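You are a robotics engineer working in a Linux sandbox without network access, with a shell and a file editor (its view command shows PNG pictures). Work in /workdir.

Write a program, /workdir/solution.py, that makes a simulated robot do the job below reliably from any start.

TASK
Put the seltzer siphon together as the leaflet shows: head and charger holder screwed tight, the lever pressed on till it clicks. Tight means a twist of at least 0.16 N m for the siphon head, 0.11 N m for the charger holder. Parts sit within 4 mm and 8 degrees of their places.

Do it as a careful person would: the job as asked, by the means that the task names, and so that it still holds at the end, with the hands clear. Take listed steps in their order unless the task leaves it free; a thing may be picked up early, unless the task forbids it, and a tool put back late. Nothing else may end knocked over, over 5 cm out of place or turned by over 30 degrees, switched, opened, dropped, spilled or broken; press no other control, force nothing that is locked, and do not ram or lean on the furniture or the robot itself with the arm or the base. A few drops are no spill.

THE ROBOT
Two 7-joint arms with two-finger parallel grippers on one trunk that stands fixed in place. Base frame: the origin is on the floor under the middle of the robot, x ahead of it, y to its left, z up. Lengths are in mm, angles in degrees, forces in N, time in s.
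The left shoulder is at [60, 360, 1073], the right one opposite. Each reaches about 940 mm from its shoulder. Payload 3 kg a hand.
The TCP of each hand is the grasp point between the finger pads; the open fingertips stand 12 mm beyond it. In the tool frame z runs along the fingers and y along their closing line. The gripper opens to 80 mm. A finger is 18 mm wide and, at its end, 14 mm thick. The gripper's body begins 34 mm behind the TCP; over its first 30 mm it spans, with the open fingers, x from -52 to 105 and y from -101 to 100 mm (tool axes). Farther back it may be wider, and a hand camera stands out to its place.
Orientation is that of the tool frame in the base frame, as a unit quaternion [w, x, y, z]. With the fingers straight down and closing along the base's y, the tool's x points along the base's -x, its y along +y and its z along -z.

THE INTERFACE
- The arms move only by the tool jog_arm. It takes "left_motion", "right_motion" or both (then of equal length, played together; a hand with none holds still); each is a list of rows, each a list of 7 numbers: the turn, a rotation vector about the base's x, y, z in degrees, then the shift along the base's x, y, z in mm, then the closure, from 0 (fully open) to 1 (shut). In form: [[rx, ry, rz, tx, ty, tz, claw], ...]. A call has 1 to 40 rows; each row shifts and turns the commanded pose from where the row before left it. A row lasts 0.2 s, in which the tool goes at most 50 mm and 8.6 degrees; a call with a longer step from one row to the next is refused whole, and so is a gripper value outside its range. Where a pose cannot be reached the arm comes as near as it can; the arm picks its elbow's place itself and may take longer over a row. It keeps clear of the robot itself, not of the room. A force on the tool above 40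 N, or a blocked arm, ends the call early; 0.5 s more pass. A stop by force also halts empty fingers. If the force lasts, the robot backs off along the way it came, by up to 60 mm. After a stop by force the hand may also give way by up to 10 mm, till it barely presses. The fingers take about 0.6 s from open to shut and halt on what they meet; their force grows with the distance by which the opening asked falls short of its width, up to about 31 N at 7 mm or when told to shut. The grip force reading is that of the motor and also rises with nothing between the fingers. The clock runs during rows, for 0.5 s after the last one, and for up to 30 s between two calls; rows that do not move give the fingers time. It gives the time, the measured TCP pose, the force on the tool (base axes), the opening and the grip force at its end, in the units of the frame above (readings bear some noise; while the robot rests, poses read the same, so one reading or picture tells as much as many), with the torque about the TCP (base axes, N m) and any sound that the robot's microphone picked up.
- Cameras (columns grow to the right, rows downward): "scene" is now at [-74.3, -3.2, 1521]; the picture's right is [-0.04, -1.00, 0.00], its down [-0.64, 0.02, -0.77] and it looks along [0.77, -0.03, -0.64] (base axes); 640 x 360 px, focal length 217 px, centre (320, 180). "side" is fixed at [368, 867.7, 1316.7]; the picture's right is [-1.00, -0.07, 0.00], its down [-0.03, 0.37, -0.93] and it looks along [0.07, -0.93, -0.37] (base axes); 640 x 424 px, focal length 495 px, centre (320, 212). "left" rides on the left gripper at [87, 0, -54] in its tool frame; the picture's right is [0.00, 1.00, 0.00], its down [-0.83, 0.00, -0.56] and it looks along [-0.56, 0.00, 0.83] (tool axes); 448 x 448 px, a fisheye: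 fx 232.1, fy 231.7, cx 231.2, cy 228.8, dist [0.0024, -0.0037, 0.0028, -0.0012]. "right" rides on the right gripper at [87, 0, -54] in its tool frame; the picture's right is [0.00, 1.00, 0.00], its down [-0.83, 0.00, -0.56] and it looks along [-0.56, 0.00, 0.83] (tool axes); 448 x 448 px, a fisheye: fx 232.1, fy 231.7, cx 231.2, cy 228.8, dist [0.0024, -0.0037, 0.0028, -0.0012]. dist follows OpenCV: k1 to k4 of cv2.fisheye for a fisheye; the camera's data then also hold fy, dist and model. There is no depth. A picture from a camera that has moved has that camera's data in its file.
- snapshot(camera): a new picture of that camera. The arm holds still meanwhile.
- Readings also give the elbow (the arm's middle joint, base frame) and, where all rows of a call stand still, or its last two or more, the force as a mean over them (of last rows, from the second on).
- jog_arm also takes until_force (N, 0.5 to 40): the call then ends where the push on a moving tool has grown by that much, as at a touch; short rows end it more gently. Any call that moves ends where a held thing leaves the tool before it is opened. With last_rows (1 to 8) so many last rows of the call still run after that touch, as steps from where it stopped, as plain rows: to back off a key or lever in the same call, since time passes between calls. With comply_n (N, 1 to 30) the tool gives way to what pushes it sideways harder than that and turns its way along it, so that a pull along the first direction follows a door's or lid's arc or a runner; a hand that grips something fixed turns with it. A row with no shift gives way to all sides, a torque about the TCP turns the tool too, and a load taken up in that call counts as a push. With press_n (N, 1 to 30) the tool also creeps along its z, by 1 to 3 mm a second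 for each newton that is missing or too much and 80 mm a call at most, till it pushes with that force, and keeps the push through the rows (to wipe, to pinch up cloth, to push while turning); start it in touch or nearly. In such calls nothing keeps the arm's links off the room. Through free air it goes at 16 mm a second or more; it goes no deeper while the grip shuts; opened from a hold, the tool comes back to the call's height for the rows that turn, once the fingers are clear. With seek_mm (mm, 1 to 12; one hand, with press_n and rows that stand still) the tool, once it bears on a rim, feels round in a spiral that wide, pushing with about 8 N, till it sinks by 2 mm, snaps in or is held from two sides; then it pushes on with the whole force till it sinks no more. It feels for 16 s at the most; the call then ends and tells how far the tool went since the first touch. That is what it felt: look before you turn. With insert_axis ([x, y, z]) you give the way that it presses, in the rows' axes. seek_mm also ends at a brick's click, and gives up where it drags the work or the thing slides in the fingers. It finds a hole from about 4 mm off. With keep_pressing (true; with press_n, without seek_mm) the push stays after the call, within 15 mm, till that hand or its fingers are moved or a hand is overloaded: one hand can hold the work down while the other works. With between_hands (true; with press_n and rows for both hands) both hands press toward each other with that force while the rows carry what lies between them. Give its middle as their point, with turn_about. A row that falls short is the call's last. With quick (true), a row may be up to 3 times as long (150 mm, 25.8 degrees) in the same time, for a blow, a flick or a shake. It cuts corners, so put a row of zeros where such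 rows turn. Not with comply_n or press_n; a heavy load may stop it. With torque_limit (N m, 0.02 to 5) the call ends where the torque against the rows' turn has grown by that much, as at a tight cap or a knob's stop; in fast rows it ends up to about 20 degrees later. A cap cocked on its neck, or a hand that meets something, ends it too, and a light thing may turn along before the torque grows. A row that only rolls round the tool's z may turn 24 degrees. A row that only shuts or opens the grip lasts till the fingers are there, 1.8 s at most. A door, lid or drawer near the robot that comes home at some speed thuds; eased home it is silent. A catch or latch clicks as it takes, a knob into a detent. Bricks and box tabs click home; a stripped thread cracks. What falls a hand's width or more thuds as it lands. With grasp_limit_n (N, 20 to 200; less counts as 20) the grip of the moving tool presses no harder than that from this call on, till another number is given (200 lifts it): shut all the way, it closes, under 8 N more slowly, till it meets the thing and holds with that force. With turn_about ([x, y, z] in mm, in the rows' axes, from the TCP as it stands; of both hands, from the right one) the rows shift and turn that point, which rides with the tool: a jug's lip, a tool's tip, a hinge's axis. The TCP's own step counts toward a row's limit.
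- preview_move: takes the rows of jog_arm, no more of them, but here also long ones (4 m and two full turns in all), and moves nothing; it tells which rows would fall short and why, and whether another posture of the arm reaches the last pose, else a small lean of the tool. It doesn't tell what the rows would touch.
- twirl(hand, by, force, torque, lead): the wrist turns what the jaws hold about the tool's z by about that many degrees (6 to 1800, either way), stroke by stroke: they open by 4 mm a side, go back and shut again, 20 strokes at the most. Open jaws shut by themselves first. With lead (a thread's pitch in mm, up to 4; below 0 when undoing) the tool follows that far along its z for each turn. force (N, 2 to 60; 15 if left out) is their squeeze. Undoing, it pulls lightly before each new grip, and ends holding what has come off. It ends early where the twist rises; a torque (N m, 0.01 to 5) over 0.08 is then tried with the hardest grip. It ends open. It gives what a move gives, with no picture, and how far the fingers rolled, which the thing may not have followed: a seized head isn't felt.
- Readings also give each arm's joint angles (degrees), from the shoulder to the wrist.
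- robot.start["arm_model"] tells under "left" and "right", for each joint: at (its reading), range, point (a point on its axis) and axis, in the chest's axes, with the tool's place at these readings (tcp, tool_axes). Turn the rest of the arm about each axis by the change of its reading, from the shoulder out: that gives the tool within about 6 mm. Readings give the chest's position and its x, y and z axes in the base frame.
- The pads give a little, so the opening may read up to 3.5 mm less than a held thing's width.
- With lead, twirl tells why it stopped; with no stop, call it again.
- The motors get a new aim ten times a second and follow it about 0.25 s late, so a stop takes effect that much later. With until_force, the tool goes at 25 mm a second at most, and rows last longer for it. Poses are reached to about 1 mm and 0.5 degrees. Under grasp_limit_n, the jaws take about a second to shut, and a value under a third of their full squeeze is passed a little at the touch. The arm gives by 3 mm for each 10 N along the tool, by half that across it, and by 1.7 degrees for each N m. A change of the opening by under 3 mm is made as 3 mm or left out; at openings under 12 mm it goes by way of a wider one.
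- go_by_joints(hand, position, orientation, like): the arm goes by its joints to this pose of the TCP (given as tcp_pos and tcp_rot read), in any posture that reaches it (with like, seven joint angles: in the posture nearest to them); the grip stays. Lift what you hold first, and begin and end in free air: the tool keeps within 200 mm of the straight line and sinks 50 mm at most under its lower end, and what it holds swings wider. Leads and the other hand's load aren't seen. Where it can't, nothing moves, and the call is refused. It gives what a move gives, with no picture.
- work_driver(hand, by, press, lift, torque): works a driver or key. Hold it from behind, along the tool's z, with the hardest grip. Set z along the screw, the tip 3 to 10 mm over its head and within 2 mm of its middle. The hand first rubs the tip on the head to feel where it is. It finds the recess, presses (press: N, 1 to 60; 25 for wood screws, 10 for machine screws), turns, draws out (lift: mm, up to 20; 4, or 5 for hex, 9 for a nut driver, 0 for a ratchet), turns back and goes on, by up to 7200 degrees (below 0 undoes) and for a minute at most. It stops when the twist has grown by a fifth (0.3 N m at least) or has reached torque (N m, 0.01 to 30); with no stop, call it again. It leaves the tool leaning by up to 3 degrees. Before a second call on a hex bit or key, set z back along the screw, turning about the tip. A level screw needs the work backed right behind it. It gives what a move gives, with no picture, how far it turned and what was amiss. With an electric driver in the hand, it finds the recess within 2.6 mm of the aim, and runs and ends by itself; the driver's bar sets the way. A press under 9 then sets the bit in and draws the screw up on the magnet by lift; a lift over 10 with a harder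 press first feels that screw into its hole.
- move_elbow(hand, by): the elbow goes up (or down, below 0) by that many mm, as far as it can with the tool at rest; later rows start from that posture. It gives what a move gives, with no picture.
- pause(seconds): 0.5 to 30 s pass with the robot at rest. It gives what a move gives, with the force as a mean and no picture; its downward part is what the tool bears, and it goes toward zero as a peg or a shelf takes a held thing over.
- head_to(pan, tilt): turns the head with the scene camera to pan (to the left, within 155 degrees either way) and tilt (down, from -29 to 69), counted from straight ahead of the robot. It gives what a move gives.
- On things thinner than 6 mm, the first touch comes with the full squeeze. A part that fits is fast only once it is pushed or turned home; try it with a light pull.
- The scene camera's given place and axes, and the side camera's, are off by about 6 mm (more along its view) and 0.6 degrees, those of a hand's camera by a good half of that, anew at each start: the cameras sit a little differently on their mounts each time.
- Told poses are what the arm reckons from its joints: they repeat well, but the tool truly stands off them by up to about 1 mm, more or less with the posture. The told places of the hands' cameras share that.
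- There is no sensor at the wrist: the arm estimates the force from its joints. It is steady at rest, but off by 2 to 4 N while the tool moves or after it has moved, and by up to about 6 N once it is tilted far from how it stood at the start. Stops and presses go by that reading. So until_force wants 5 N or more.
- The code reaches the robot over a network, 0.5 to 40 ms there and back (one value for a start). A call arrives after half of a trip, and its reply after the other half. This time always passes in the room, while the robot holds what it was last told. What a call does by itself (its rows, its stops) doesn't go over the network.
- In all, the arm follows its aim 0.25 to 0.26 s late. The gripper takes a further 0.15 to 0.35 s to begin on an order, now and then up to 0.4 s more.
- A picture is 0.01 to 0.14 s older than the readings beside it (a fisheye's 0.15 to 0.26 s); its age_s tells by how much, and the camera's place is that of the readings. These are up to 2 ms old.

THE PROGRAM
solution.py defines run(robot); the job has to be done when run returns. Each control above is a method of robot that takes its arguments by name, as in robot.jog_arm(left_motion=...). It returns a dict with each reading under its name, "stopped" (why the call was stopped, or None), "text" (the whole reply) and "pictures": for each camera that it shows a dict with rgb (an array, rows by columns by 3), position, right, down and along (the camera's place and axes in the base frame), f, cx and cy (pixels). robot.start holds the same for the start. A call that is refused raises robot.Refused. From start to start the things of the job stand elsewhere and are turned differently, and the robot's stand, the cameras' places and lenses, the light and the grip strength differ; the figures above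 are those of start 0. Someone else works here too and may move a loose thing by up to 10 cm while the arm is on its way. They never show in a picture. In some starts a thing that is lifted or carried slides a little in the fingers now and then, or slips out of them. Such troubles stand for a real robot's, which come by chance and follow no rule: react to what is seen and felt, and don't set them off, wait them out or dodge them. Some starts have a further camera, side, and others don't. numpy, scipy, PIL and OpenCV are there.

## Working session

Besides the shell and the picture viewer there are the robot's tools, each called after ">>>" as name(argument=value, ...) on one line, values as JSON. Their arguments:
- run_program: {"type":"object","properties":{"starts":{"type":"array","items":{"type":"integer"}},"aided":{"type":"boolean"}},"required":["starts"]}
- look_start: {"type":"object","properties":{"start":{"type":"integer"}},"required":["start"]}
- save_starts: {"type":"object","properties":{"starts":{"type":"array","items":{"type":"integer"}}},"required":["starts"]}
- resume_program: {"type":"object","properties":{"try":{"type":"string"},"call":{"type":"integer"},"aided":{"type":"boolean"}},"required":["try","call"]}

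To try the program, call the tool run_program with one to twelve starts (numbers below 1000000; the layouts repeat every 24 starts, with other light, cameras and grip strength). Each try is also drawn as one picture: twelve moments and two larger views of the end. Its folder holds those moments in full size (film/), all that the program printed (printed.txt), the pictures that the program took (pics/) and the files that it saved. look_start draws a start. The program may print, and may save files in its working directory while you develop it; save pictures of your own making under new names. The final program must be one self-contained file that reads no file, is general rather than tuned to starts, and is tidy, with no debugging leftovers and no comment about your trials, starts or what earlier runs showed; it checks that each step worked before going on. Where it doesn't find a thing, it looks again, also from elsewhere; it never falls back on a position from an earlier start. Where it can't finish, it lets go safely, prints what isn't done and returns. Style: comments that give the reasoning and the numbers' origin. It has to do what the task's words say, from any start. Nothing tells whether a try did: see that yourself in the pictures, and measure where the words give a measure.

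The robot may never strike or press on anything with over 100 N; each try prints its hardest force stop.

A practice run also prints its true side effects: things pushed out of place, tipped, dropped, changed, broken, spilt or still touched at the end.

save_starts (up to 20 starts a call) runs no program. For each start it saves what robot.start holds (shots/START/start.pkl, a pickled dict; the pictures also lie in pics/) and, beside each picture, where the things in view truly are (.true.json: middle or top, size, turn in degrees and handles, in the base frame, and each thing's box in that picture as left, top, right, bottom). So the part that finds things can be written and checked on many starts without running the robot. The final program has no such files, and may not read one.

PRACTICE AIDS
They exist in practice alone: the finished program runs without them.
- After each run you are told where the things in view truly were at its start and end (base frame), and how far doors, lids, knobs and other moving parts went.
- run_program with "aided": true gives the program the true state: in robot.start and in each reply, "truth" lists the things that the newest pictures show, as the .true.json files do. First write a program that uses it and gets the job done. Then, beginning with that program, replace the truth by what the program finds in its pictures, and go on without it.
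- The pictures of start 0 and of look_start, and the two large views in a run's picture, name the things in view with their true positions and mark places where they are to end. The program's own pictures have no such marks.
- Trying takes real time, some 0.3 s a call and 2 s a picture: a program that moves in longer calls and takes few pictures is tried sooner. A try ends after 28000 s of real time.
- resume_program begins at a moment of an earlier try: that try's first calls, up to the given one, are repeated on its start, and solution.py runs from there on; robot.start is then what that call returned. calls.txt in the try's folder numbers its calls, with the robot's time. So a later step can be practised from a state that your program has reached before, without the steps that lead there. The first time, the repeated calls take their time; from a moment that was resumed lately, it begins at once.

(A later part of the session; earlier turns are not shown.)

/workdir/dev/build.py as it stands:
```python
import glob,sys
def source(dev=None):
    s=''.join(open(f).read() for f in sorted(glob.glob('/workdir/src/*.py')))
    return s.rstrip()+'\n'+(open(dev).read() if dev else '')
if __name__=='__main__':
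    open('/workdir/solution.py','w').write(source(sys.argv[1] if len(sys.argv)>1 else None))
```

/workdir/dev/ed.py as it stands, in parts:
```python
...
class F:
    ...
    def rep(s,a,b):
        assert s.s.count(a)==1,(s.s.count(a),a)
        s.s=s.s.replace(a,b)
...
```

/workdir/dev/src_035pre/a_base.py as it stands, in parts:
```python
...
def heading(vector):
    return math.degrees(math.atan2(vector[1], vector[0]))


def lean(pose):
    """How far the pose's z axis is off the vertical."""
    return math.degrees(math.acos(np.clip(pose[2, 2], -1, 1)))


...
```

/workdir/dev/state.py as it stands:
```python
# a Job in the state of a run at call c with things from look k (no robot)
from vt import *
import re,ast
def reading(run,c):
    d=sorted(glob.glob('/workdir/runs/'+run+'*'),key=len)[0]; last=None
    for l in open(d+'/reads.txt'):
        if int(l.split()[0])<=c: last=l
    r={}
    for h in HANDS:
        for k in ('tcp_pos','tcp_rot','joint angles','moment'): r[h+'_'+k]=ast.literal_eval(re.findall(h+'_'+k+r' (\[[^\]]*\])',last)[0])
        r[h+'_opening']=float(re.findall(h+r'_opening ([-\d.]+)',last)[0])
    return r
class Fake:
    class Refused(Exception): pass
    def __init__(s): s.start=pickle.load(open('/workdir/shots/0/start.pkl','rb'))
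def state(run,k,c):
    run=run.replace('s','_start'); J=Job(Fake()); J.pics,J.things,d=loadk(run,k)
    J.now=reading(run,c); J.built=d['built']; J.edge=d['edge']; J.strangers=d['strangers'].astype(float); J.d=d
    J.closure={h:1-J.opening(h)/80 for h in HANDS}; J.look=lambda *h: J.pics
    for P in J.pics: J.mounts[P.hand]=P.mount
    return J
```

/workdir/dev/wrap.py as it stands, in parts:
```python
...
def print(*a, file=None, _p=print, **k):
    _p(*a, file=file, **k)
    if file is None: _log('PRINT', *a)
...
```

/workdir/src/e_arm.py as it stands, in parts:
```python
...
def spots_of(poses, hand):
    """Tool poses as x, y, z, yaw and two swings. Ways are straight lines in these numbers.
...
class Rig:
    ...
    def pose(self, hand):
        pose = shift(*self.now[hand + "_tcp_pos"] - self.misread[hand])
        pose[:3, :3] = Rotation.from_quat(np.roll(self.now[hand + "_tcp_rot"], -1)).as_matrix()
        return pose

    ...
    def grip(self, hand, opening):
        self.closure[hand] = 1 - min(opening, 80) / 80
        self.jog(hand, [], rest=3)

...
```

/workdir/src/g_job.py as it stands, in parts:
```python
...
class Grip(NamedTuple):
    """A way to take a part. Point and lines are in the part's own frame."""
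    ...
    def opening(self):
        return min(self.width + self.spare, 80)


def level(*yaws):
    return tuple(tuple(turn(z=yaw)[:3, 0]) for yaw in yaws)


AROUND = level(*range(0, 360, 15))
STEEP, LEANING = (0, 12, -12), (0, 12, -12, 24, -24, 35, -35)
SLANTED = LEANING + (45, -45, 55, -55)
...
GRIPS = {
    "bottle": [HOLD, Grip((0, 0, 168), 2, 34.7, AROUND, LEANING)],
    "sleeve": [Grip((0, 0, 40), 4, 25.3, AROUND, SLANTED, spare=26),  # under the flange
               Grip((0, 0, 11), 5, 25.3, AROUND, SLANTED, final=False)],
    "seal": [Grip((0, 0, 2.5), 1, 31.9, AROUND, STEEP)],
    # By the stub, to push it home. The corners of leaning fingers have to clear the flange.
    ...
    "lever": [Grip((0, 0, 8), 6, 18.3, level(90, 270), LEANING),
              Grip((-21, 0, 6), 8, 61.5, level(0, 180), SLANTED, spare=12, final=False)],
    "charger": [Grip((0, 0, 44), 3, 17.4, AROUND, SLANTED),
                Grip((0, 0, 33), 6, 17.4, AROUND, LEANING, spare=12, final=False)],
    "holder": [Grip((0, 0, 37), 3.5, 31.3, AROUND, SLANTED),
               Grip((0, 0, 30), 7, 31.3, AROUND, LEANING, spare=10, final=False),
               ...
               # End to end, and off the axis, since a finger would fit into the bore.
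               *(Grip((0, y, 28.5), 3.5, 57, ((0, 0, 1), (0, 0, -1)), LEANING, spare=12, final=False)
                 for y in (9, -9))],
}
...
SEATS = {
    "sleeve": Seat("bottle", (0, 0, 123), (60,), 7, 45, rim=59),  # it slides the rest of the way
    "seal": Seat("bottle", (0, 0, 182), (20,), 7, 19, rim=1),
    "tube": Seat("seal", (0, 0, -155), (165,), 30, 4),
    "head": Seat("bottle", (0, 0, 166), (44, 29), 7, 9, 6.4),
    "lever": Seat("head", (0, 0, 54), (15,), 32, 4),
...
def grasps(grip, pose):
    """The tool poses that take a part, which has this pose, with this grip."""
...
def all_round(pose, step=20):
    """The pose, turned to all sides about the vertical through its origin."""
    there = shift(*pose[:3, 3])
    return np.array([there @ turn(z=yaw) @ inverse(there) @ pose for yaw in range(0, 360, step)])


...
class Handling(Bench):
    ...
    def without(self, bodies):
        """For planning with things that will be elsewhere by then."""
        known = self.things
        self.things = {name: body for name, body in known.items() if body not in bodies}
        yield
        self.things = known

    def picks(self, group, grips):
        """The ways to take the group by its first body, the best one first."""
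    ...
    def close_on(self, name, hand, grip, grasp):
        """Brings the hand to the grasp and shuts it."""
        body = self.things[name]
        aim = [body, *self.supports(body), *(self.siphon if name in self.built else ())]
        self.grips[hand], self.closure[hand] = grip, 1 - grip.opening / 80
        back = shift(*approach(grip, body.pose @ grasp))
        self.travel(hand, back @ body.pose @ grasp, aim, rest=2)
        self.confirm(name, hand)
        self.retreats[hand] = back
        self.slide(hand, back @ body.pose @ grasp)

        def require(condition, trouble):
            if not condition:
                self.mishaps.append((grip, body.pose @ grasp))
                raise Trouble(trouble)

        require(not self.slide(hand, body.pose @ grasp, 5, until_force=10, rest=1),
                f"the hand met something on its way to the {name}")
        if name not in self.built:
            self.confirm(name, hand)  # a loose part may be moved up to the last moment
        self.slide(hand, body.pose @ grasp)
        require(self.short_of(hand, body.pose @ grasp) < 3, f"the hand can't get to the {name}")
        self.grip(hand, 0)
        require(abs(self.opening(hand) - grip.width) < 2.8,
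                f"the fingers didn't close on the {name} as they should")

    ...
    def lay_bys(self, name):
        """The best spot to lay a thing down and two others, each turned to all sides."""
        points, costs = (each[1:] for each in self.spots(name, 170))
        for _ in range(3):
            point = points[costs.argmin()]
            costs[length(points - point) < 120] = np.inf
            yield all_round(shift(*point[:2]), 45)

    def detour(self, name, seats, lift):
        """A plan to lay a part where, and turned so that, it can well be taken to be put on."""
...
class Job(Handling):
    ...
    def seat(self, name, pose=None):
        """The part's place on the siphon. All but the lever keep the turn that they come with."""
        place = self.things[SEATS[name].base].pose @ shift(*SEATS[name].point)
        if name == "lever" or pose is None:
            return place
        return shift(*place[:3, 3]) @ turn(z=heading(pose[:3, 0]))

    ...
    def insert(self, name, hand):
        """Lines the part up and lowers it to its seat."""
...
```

```bash
cd /workdir/dev; cat > t30.py <<'EOF'
from state import *
import time
J=state('036s123',70,290)
for k,b in J.things.items(): print(k,b.pose[:3,3],round(lean(b.pose)),b.middle)
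name='lever'; body=J.things[name]
print(body.pose)
l=SEATS[name].stops[0]+20; seats=all_round(J.seat(name),360)
print('seat yaw',heading(seats[0][:3,0]))
for g in GRIPS[name]:
    with J.without([body]):
        ps=J.picks([body],[g])
    print(len(grasps(g,body.pose)),[(p.hand[0],round(p.cost,1),spots_of(body.pose@p.grasp,p.hand)[0,3:].round()) for p in ps[:6]])
t=time.time(); d=J.detour(name,seats,l); print(d.cost,time.time()-t)
for spot in J.lay_bys(name): print(spot[0][:2,3])
EOF
python3 t30.py
```

```text
bottle [608.66 140.16 730.  ] 0 [608.66 140.16 818.8 ]
rack [796.75 127.59 730.  ] 0 [796.75 127.59 750.  ]
peg [632.19  -3.87 730.  ] 0 [632.19  -3.87 743.5 ]
head [608.66 140.16 896.02] 0 [591.66 156.73 927.77]
holder [ 758.64 -307.03  745.6 ] 90 [ 748.55 -333.69  745.6 ]
charger [ 881.39 -133.66  730.  ] 0 [ 881.39 -133.66  762.4 ]
lever [782.29  21.61 740.78] 96 [771.49   2.14 738.47]
[[  0.12   0.11  -0.99 782.29]
 [  0.99   0.06   0.13  21.61]
 [  0.07  -0.99  -0.1  740.78]
 [  0.     0.     0.     1.  ]]
seat yaw 100.3427942933124
0 []
22 []
inf 5.057827949523926
[ 598. -140.]
[698. -60.]
[ 598. -260.]
```

```bash
cd /workdir; cp -r src dev/src_036; cat dev/ed.py; cat dev/resume.py; cat dev/drop1.py; cat > /tmp/e.py <<'EOF'
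import sys; sys.path.insert(0,'/workdir/dev')
from ed import F
with F('src/g_job.py') as f:
    f.rep('''AROUND = level(*range(0, 360, 15))
''','''AROUND, ENDWISE = level(*range(0, 360, 15)), ((0, 0, 1), (0, 0, -1))
''')
    f.rep('''               Grip((0, 0, 11), 5, 25.3, AROUND, SLANTED, final=False)],
''','''               Grip((0, 0, 11), 5, 25.3, AROUND, SLANTED, final=False),
               Grip((0, 0, 29.5), 3, 59, ENDWISE, LEANING, spare=12, final=False)],
''')
    f.rep('''              Grip((-21, 0, 6), 8, 61.5, level(0, 180), SLANTED, spare=12, final=False)],
''','''              Grip((-21, 0, 6), 8, 61.5, level(0, 180), SLANTED, spare=12, final=False),
              Grip((-24, 0, 5.5), 8, 9.4, ENDWISE, LEANING, final=False)],
''')
    f.rep('''                Grip((0, 0, 33), 6, 17.4, AROUND, LEANING, spare=12, final=False)],
''','''                Grip((0, 0, 33), 6, 17.4, AROUND, LEANING, spare=12, final=False),
                Grip((0, 0, 32.5), 5, 65, ENDWISE, LEANING, spare=12, final=False)],
''')
    f.rep('''((0, 0, 1), (0, 0, -1)), LEANING, spare=12, final=False)
                 for y''','''ENDWISE, LEANING, spare=12, final=False)
                 for y''')
    f.rep('''        require(abs(self.opening(hand) - grip.width) < 2.8,
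''','''        # The pads give, and most of all where only their tips reach a flat part.
        require(-5 < self.opening(hand) - grip.width < 2.8,
''')
EOF
python3 /tmp/e.py; python3 dev/build.py dev/wrap.py; cd dev; python3 t30.py | tail -8
```

```text
# tiny editing helpers: with F('src/x.py') as f: f.rep(a,b); f.between(a,b,new)
class F:
    def __init__(s,p): s.p='/workdir/'+p; s.s=open(s.p).read()
    def __enter__(s): return s
    def __exit__(s,t,*a):
        if t is None: open(s.p,'w').write(s.s)
    def rep(s,a,b):
        assert s.s.count(a)==1,(s.s.count(a),a)
        s.s=s.s.replace(a,b)
    def between(s,a,b,new):
        i=s.s.index(a); j=s.s.index(b,i+1) if b else len(s.s); s.s=s.s[:i]+new+s.s[j:]
# resume.py 030s15 k [extra.py]: builds a solution.py that takes up the job with the knowledge of look k
import sys,subprocess,base64,zlib
from vt import *
_,B,d=loadk(sys.argv[1].replace('s','_start'),int(sys.argv[2])); st=pickle.load(open('/workdir/shots/0/start.pkl','rb'))
def plain(x):
    if isinstance(x,dict): return {k:plain(v) for k,v in x.items()}
    if isinstance(x,(list,tuple)): return [plain(v) for v in x]
    return x.tolist() if hasattr(x,'tolist') else x
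S=plain({k:d.get(k) for k in ('mounts','things','built','strangers','edge','greys','told','turned')}); S['told']=S['told'] or {h:MOUNT.tolist() for h in HANDS}
S0=loadk(sys.argv[1].replace('s','_start'),9)[2]['strangers']; S['clutter']=S0[S0[:,2]<760].tolist()
S['start']=plain({k:st[k] for k in ('arm_model','chest position','chest axes')})
code='''
import base64, zlib
_R = pickle.loads(zlib.decompress(base64.b64decode(%r)))
_init = Job.__init__
def _resumed(self, robot):
    r = dict(robot.pause(seconds=0.5)); r.update(_R['start']); r['pictures'] = {h: robot.snapshot(camera=h)['pictures'][h] for h in HANDS}; robot.start = r
    _init(self, robot); _S['job'] = self
    for h in HANDS: self.mounts[h].pose = np.array(_R['mounts'][h]); self.told_mounts[h] = np.array(_R['told'][h]); self.greys[h] = np.array(_R['greys'][h]); self.closure[h] = 1 - self.opening(h) / 80
    self.things = {k: Body(SHAPES[k], np.array(T), h) for k, (T, h) in _R['things'].items()}
    self.built, self.edge, self.strangers, self.calibrated = _R['built'], _R['edge'], np.array(_R['strangers'], float), True
    self.turned = _R['turned'] or self.turned; self.clutter = np.array(_R['clutter'], float)
    for k, (step, n) in list(STEPS.items())[:-1]:
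        if n in self.built and (step is not Job.screw or n != self.built[-1] or self.turned[n] > 700): del STEPS[k]
Job.__init__ = _resumed
'''%base64.b64encode(zlib.compress(pickle.dumps(S))).decode()
open('/tmp/res.py','w').write(open('/workdir/dev/wrap.py').read()+code+''.join(open(a).read() for a in sys.argv[3:]))
subprocess.run(['python3','/workdir/dev/build.py','/tmp/res.py'],cwd='/workdir'); print(d['built'],d['by'])
def _run(robot):
    job=Job(robot); _S['job']=job; job.recover('bottle'); rng=np.random.default_rng(int(abs(robot.start['left_tcp_pos'][0]*10)))
    for name in SEATS:
        try:
            job.park_both(); body=job.things[name]
            seats=all_round(job.things['bottle'].pose@shift(z=182 if name in('sleeve','seal','tube') else 225))
            plan=job.plan(name,body.pose,GRIPS[name][:1],seats,20,job.siphon)
            if plan.cost==np.inf: continue
            job.lift(name,plan); h=plan.hand; got=[]; jog=job.jog; job.jog=lambda hand,way,*a,**k: got.append(way) or 'x'
            try: job.travel(h,shift(z=20)@plan.place@plan.grasp)
            except Trouble: pass
            del job.jog
            step=rng.choice([40,15]); way=way_through(spots_of([job.pose(h),*got[0]],h),step+1); f=rng.choice([.1,.45,.8]); n=max(int(len(way)*f),1)
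            poses=np.array([job.pose(h),*way[:n+2]]); rows=np.c_[turn_between(poses[:-1],poses[1:]),np.diff(poses[:,:3,3],axis=0),np.ones(len(poses)-1)]
            job.closure[h]=rows[n-1:,6]=max(1-(job.opening(h)+30)/80,0)
            at=poses[n]@body.pose
            for i in range(0,len(rows),40): job.now=robot.jog_arm(**{h+'_motion':rows[i:i+40].tolist()})
            del job.things[name]; job.now=robot.pause(seconds=6); job.rise(h,40); job.park(h)
            _log('DROP',name,'v',step*5,'at',carried(at,body.shape.middle)[:2].round().tolist(),'h %.0f'%(carried(at,body.shape.points)[:,2].min()-TABLE),'edge',job.edge)
        except Exception as e:
            _log('ERR',name,repr(e)[:100])
            for h in HANDS: job.let_go(h)
    job.things={k:job.things[k] for k in('bottle','rack','peg')}; _log('LAST',_S['n']); job.tour((0,0))
seat yaw 100.3427942933124
0 []
22 []
14 [('r', np.float64(0.2), array([ 83.,  -6., -12.])), ('r', np.float64(0.7), array([83., -6., -0.])), ('r', np.float64(0.8), array([ 84.,  -6., -24.])), ('r', np.float64(0.9), array([-96.,   6.,  24.])), ('r', np.float64(1.4), array([-95.,   6.,  35.])), ('r', np.float64(2.6), array([-97.,   6.,  12.]))]
52.16480376203474 5.6776204109191895
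[ 598. -140.]
[698. -60.]
[ 598. -260.]
```

```bash
cd /workdir/dev; python3 resume.py 036s123 70; sed -n 289,292p ../runs/036_start123/calls.txt | cut -c1-150
```

```text
['bottle', 'sleeve', 'seal', 'tube', 'head'] tour
289 559.8 s snapshot
290 564.9 s jog_arm
291 577.9 s jog_arm
292 581.0 s jog_arm
```

>>> resume_program(try="036_start123", call=290, aided=true)

```text
start 123: the program ran to its end; ended at 967 s after 216 calls; force stops 0; side effects: none; picture: runs/037_start123/film.png
truly, at the start (base frame, mm): siphon body middle [609.0, 140.0, 819.0], turned 47.0 degrees; neck sleeve middle [815.0, 179.0, 779.0], turned -112.0 degrees; red seal middle [632.0, -2.0, 752.0], turned -83.0 degrees; riser tube middle [796.0, 127.0, 825.0], turned -112.0 degrees; soda charger middle [880.0, -133.0, 762.0], turned 17.0 degrees; siphon head middle [718.0, -53.0, 762.0], turned 93.0 degrees; siphon lever middle [752.0, -198.0, 738.0], turned 179.0 degrees; charger holder middle [747.0, -333.0, 746.0], turned -111.0 degrees; gold-rimmed coupe middle [735.0, 355.0, 774.0], turned -90.0 degrees; drying peg middle [632.0, -2.0, 743.0], turned -83.0 degrees; gold-rimmed coupe middle [635.0, 450.0, 774.0], turned -90.0 degrees; drying block middle [795.0, 128.0, 750.0], turned -112.0 degrees
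truly, at the end (base frame, mm): siphon body middle [608.0, 139.0, 819.0], turned 45.0 degrees; neck sleeve middle [608.0, 139.0, 882.0], turned -111.0 degrees; red seal middle [608.0, 139.0, 914.0], turned -82.0 degrees; riser tube middle [608.0, 140.0, 846.0], turned -118.0 degrees; soda charger middle [570.0, 132.0, 950.0], turned 19.0 degrees; siphon head middle [591.0, 155.0, 928.0], turned 100.0 degrees; siphon lever middle [612.0, 118.0, 959.0], turned 100.0 degrees; charger holder middle [570.0, 131.0, 962.0], turned -160.0 degrees; gold-rimmed coupe middle [635.0, 450.0, 774.0], turned -90.0 degrees; gold-rimmed coupe middle [635.0, 545.0, 774.0], turned -90.0 degrees; gold-rimmed coupe middle [735.0, 355.0, 774.0], turned -90.0 degrees; gold-rimmed coupe middle [735.0, 450.0, 774.0], turned -90.0 degrees; gold-rimmed coupe middle [735.0, 545.0, 774.0], turned -90.0 degrees; dark shelf ring middle [660.0, -600.0, 747.0], turned -90.0 degrees; shelf rest middle [660.0, -600.0, 736.0], turned -90.0 degrees
lever: the right hand didn't arrive: stopped in row 5 (right hand): the held thing left the tool; the commanded pose is now the measured one
The siphon is put together.
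```

```bash
cd /workdir/dev; cut -c1-200 ../runs/037_start123/log.txt | head -42; python3 resume.py 036s105 37
```

```text
c5 t575  confirm k1 r lever err[ 1.5 -1.4  0.4] dyaw -0.7 lean 96.0/90 [0.77]
c8 t580  confirm k2 r lever err[ 1.4 -0.9  0.4] dyaw -0.0 lean 96.0/90 [0.6]
c10 t582 take lever right cost 52.2 at [773.8  -2.2 747.1  82.3  -6.1   0.3] op 10.0 34.9
c12 t583    ! r stopped in row 5 (right hand): the held thing left the tool; the commanded pose is now the measured one  F [1.0, 0.5, -1.8] 
c12 t584 PRINT lever: the right hand didn't arrive: stopped in row 5 (right hand): the held thing left the tool; the commanded pose is now the measured one
c58 t676 survey k18 missing [] edge 538.0 strangers 14969 bottle err[ 1.6  1.8 -0.2]; rack@[797.1 127.5 730. ]; peg@[632.2  -3.9 730. ]; head err[0.7 1.2 0.3] dyaw -0.4; holder err[ 1.6 -0.5 -0.4] lea
c60 t688  confirm k19 r lever err[ 1.3 -0.6  0.5] dyaw -0.3 [0.93]
c63 t692  confirm k20 r lever err[1.5 0.1 0.5] dyaw -0.1 [0.84]
c65 t695 take lever right cost 1.3 at [792.4 -16.7 745.5  61.   -0.1 -12.1] op 18.0 34.6
c70 t705  sight k21 head err[0.6 0.4 0.3] dyaw -1.3 | lever err[ 1.4 -1.2 -0.7] dyaw -0.1 slid [-0.2 -0.1 -0.  -0.   0.2 -0.6] [0.94, 0.63, 0.63, 0.48, 0.63, 0.49, 0.39]
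c74 t708  sight k22 head err[0.5 0.3 0.3] dyaw -1.1 | lever err[ 0.6  0.1 -1.3] dyaw 0.3 lean 0.7/1 slid [ 1.  -0.1 -0.7 -0.  -0.4 -0.8] [0.94, 0.58, 0.58, 0.44, 0.53, 0.49, 0.4]
c77 t710  sight k23 head err[ 0.6 -0.1  0.3] dyaw -1.4 | lever err[ 1.   0.2 -1.2] dyaw -0.3 slid [ 0.8 -0.2 -0.5 -0.  -0.4 -0.9] [0.93, 0.59, 0.59, 0.46, 0.59, 0.53, 0.42]
c79 t711    ! r stopped in row 23 (right hand): the force on the tool changed by as much as was asked; the commanded pose now  snap F [1.6, 0.3, -0.8] 
c79 t716  sank [np.float64(-0.7)] at [610.1 137.5 965.5 102.5  -0.7 -11.3] op 18.2
c83 t719  sight k24 head err[1.6 0.6 0.3] dyaw -1.6 |  [0.91]
c83 t719  inspect lever err[ 1.3 -0.4 -0.5] dyaw -0.6 True off [ 0.5 -0.  -0.7] turn 0.7 [0.63]
c88 t733  confirm k25 r charger err[ 1.3 -0.4  0.4] [0.96]
c91 t736  confirm k26 r charger err[ 1.3 -0.4  0.4] [0.97]
c93 t738 take charger right cost 4.8 at [ 880.  -134.   776.2   11.3    0.   -24.2] op 17.9 35.1
c98 t748  sight k27 head err[2.1 0.  0.3] dyaw -0.9 | charger err[ 0.7 -0.2 -1.1] slid [ 0.2 -0.1  0.1  0.1 -0.8 -0.2] [0.88, 0.8, 0.82]
c102 t751  sight k28 head err[2.4 0.  0.3] dyaw -1.0 | charger err[ 1.6 -0.3 -0.5] lean 0.9/1 slid [ 1.2  0.1  0.5  0.2 -1.7 -0.3] [0.89, 0.74, 0.74, 0.68, 0.71, 0.57, 0.6]
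c104 t752    ! r stopped in row 25 (right hand): the force on the tool changed by as much as was asked; the commanded pose now   F [1.3, 0.6, 0.6] 
c104 t758  sank [np.float64(0.2)] at [570.9 129.6 964.6  16.6   0.3 -22.4] op 17.9
c108 t761  sight k29 head err[ 2.4 -0.1  0.3] dyaw -1.3 |  [0.88]
c108 t761  inspect charger err[2.2 0.1 0.4] True off [-1.  -1.4  0.4] turn 0.4 [0.86]
c113 t774  confirm k30 r holder err[ 1.5  0.4 -0.4] lean 90.0/90 [0.78]
c116 t778  confirm k31 r holder err[ 1.6  0.4 -0.4] lean 90.0/90 [0.76]
c118 t781 take holder right cost 6.2 at [ 744.6 -343.   747.8 -111.1   -0.4   45.2] op 31.1 34.8
c123 t790  sight k32 head err[ 1.4 -0.5  0.3] dyaw -0.4 | holder err[ 0.8 -0.7 -0.2] slid [-0.9 -0.1 -0.  -0.  -0.3  0.2] [0.87, 0.64, 0.64, 0.64, 0.63, 0.55, 0.58]
c127 t793  sight k33 head err[1.9 0.2 0.3] dyaw -0.5 | holder err[ 0.8 -0.4 -0.8] slid [-0.5  0.  -0.1 -0.  -0.8  0.6] [0.86, 0.7, 0.65, 0.64, 0.64, 0.53, 0.48]
c131 t798  sight k34 head err[3.2 0.5 0.3] dyaw -0.6 | holder err[ 2.4  0.7 -0.4] slid [ 0.4  0.3 -0.3 -0.2 -0.8  1.5] [0.86, 0.77, 0.77, 0.76, 0.77, 0.55, 0.58]
c133 t799    ! r stopped in row 11 (right hand): the force on the tool changed by as much as was asked; the commanded pose now   F [-1.2, -0.6, -0.4] 
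c133 t802  sank [np.float64(3.8)] at [570.5 129.9 976.7  21.4   0.4 -44.2] op 31.1
c137 t805  sight k35 head err[3.1 0.9 0.3] dyaw -0.8 |  [0.87]
c137 t805  inspect holder err[ 3.7  1.3 -0.2] True off [-0.7  0.1  3.3] turn 0.9 [0.81]
c142 t818  confirm k36 r bottle err[ 1.7 -0.8 -0.2] [0.64]
c148 t828  confirm k37 l holder err[ 0.8 -1.1 -0.2] [0.67]
c157 t846  stroke holder turned 190 tight False z 1032.3 [0.06, 0.09]
c159 t852  confirm k38 l holder err[ 0.9  0.1 -0.3] [0.73]
c168 t871  stroke holder turned 380 tight False z 1032.0 [0.08, 0.07]
c170 t877  confirm k39 l holder err[ 1.  -0.8 -0.5] [0.62]
c179 t894  stroke holder turned 571 tight False z 1030.2 [0.2, 0.15]
['bottle', 'sleeve'] tour
```

>>> resume_program(try="036_start105", call=139, aided=true)

```text
start 105: the program ran to its end; ended at 932 s after 345 calls; force stops 0; side effects: none; picture: runs/038_start105/film.png
truly, at the start (base frame, mm): siphon body middle [613.0, 20.0, 819.0], turned 87.0 degrees; neck sleeve middle [884.0, 193.0, 779.0], turned -100.0 degrees; red seal middle [685.0, 70.0, 752.0], turned -87.0 degrees; riser tube middle [875.0, 138.0, 825.0], turned -100.0 degrees; soda charger middle [735.0, -68.0, 762.0], turned -179.0 degrees; siphon head middle [765.0, -149.0, 762.0], turned 96.0 degrees; siphon lever middle [681.0, -40.0, 738.0], turned 75.0 degrees; charger holder middle [646.0, -170.0, 746.0], turned -37.0 degrees; gold-rimmed coupe middle [735.0, 355.0, 774.0], turned -90.0 degrees; gold-rimmed coupe middle [635.0, 450.0, 774.0], turned -90.0 degrees; drying peg middle [685.0, 70.0, 743.0], turned -87.0 degrees; gold-rimmed coupe middle [735.0, 450.0, 774.0], turned -90.0 degrees
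truly, at the end (base frame, mm): siphon body middle [602.0, 199.0, 819.0], turned 76.0 degrees; neck sleeve middle [601.0, 199.0, 882.0], turned -104.0 degrees; red seal middle [602.0, 199.0, 914.0], turned -98.0 degrees; riser tube middle [602.0, 200.0, 846.0], turned -101.0 degrees; soda charger middle [562.0, 198.0, 950.0], turned -147.0 degrees; siphon head middle [588.0, 218.0, 928.0], turned 90.0 degrees; siphon lever middle [602.0, 177.0, 959.0], turned 90.0 degrees; charger holder middle [563.0, 198.0, 962.0], turned -149.0 degrees; gold-rimmed coupe middle [635.0, 450.0, 774.0], turned -90.0 degrees; gold-rimmed coupe middle [635.0, 545.0, 774.0], turned -90.0 degrees; gold-rimmed coupe middle [735.0, 355.0, 774.0], turned -90.0 degrees; gold-rimmed coupe middle [735.0, 450.0, 774.0], turned -90.0 degrees; gold-rimmed coupe middle [735.0, 545.0, 774.0], turned -90.0 degrees; dark shelf ring middle [660.0, -600.0, 747.0], turned -90.0 degrees; shelf rest middle [660.0, -600.0, 736.0], turned -90.0 degrees
truly, parts that move: light switch rocker turns from -7 (shut) to 7 (open) degrees: 7 at the start, 7 to 7 on the way, 7 at the end
charger: the left hand didn't arrive: stopped in row 4 (left hand): the held thing left the tool; the commanded pose is now the measured one
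charger: the left hand didn't arrive: stopped in row 3 (left hand): the held thing left the tool; the commanded pose is now the measured one
The siphon is put together.
```

```bash
cd /workdir/dev; python3 sum.py 038 105; grep -E "take|sank|PRINT| ! " ../runs/038_start105/log.txt | cut -c1-150 | head -40; cd ..; python3 dev/build.py dev/wrap.py
```

```text
start105 |sea:r v-0.4 |tub:l v0.3 |hea:r v6.6 728[-0.05,0.22,0.72,-0.09] |lev:l v-1.6 |cha:l !c172(l stopped in row 4 (left hand): the held thing left the tool; the commanded pose is now the measured one F [2.0, 0.3, -1.8]) <c172 the left hand didn't arrive: stopped in row 4 (left hand): the held thing left the tool; the commanded pose is now the measured one> |cha:l !c205(l stopped in row 3 (left hand): the held thing left the tool; the commanded pose is now the measured one F [2.3, -0.8, -0.2]) <c205 the left hand didn't arrive: stopped in row 3 (left hand): the held thing left the tool; the commanded pose is now the measured one> |cha:l v-1.5 |hol:r v4.3 738[-0.06,0.2,0.57,-0.04] t932 real 1195 cpu 45
c10 t289 take seal right cost 0.7 at [660.1 127.8 745.8 120.1  -0.  -11.9] op 27.4 36.6
c21 t306  sank [np.float64(-0.4)] at [599.3 198.2 928.3 100.4   0.1 -12.6] op 27.4
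c34 t328 take tube left cost 1.4 at [874.5 139.8 914.7 -40.1   0.2 -23.8] op 11.0 35.7
c48 t343    ! l stopped in row 38 (left hand): the force on the tool changed by as much as was asked; the commanded pose now l  F [2.6, -1.2, 1.1] 
c48 t352  sank [np.float64(0.3)] at [600.9 200.4 935.1 -38.2   0.  -23.7] op 11.0
c62 t373 take head right cost 1.1 at [ 781.5 -163.7  762.5   49.8   -0.3   -0. ] op 46.0 35.7
c77 t391    ! r stopped in row 16 (right hand): the force on the tool changed by as much as was asked; the commanded pose now   F [-0.1, -1.0, 1.8] 
c77 t395  sank [np.float64(6.6)] at [598.8 201.6 936.5  55.4   0.    2.3] op 46.0
c130 t498    ! l stopped in row 27 (left hand): the torque grew by the amount asked; the commanded pose is now the measured one  F [0.0, -0.4, -0.6] 
c146 t537 take lever left cost 4.1 at [688.1 -17.  745.7  74.    0.   11.6] op 18.2 37.0
c157 t552    ! l stopped in row 22 (left hand): the force on the tool changed by as much as was asked; the commanded pose now l snap F [0.7, 0.5, -1.1
c157 t557  sank [np.float64(-1.6)] at [602.4 202.1 964.5  90.6  -0.7  12.3] op 18.2
c170 t580 take charger left cost 0.4 at [734.6 -67.5 776.5 -36.4   0.1 -11.4] op 17.9 36.6
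c172 t581    ! l stopped in row 4 (left hand): the held thing left the tool; the commanded pose is now the measured one  F [2.0, 0.3, -1.8] 
c172 t583 PRINT charger: the left hand didn't arrive: stopped in row 4 (left hand): the held thing left the tool; the commanded pose is now the measur
c203 t653 take charger left cost 0.4 at [735.7 -67.3 777.3 -38.7  -0.2 -12.1] op 17.9 36.1
c205 t654    ! l stopped in row 3 (left hand): the held thing left the tool; the commanded pose is now the measured one  F [2.3, -0.8, -0.2] 
c205 t656 PRINT charger: the left hand didn't arrive: stopped in row 3 (left hand): the held thing left the tool; the commanded pose is now the measur
c237 t726 take charger left cost 0.5 at [735.7 -67.3 776.9 -50.1   0.2 -11.6] op 17.9 35.7
c248 t741    ! l stopped in row 24 (left hand): the force on the tool changed by as much as was asked; the commanded pose now l  F [1.0, -0.7, 1.1] 
c248 t746  sank [np.float64(-1.5)] at [562.4 200.  964.7 -33.9  -0.2 -11.2] op 17.9
c261 t765 take holder right cost 5.9 at [ 653.5 -174.5  747.8  -37.     0.2   45. ] op 31.2 36.1
c276 t785    ! r stopped in row 11 (right hand): the force on the tool changed by as much as was asked; the commanded pose now   F [1.6, -1.4, 2.0] 
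c276 t788  sank [np.float64(4.3)] at [561.4 200.6 976.5  31.3  -0.3 -44.5] op 31.2
c330 t893    ! l stopped in row 32 (left hand): the torque grew by the amount asked; the commanded pose is now the measured one  F [0.6, -1.4, -0.3] 
c345 t932 PRINT The siphon is put together.
```

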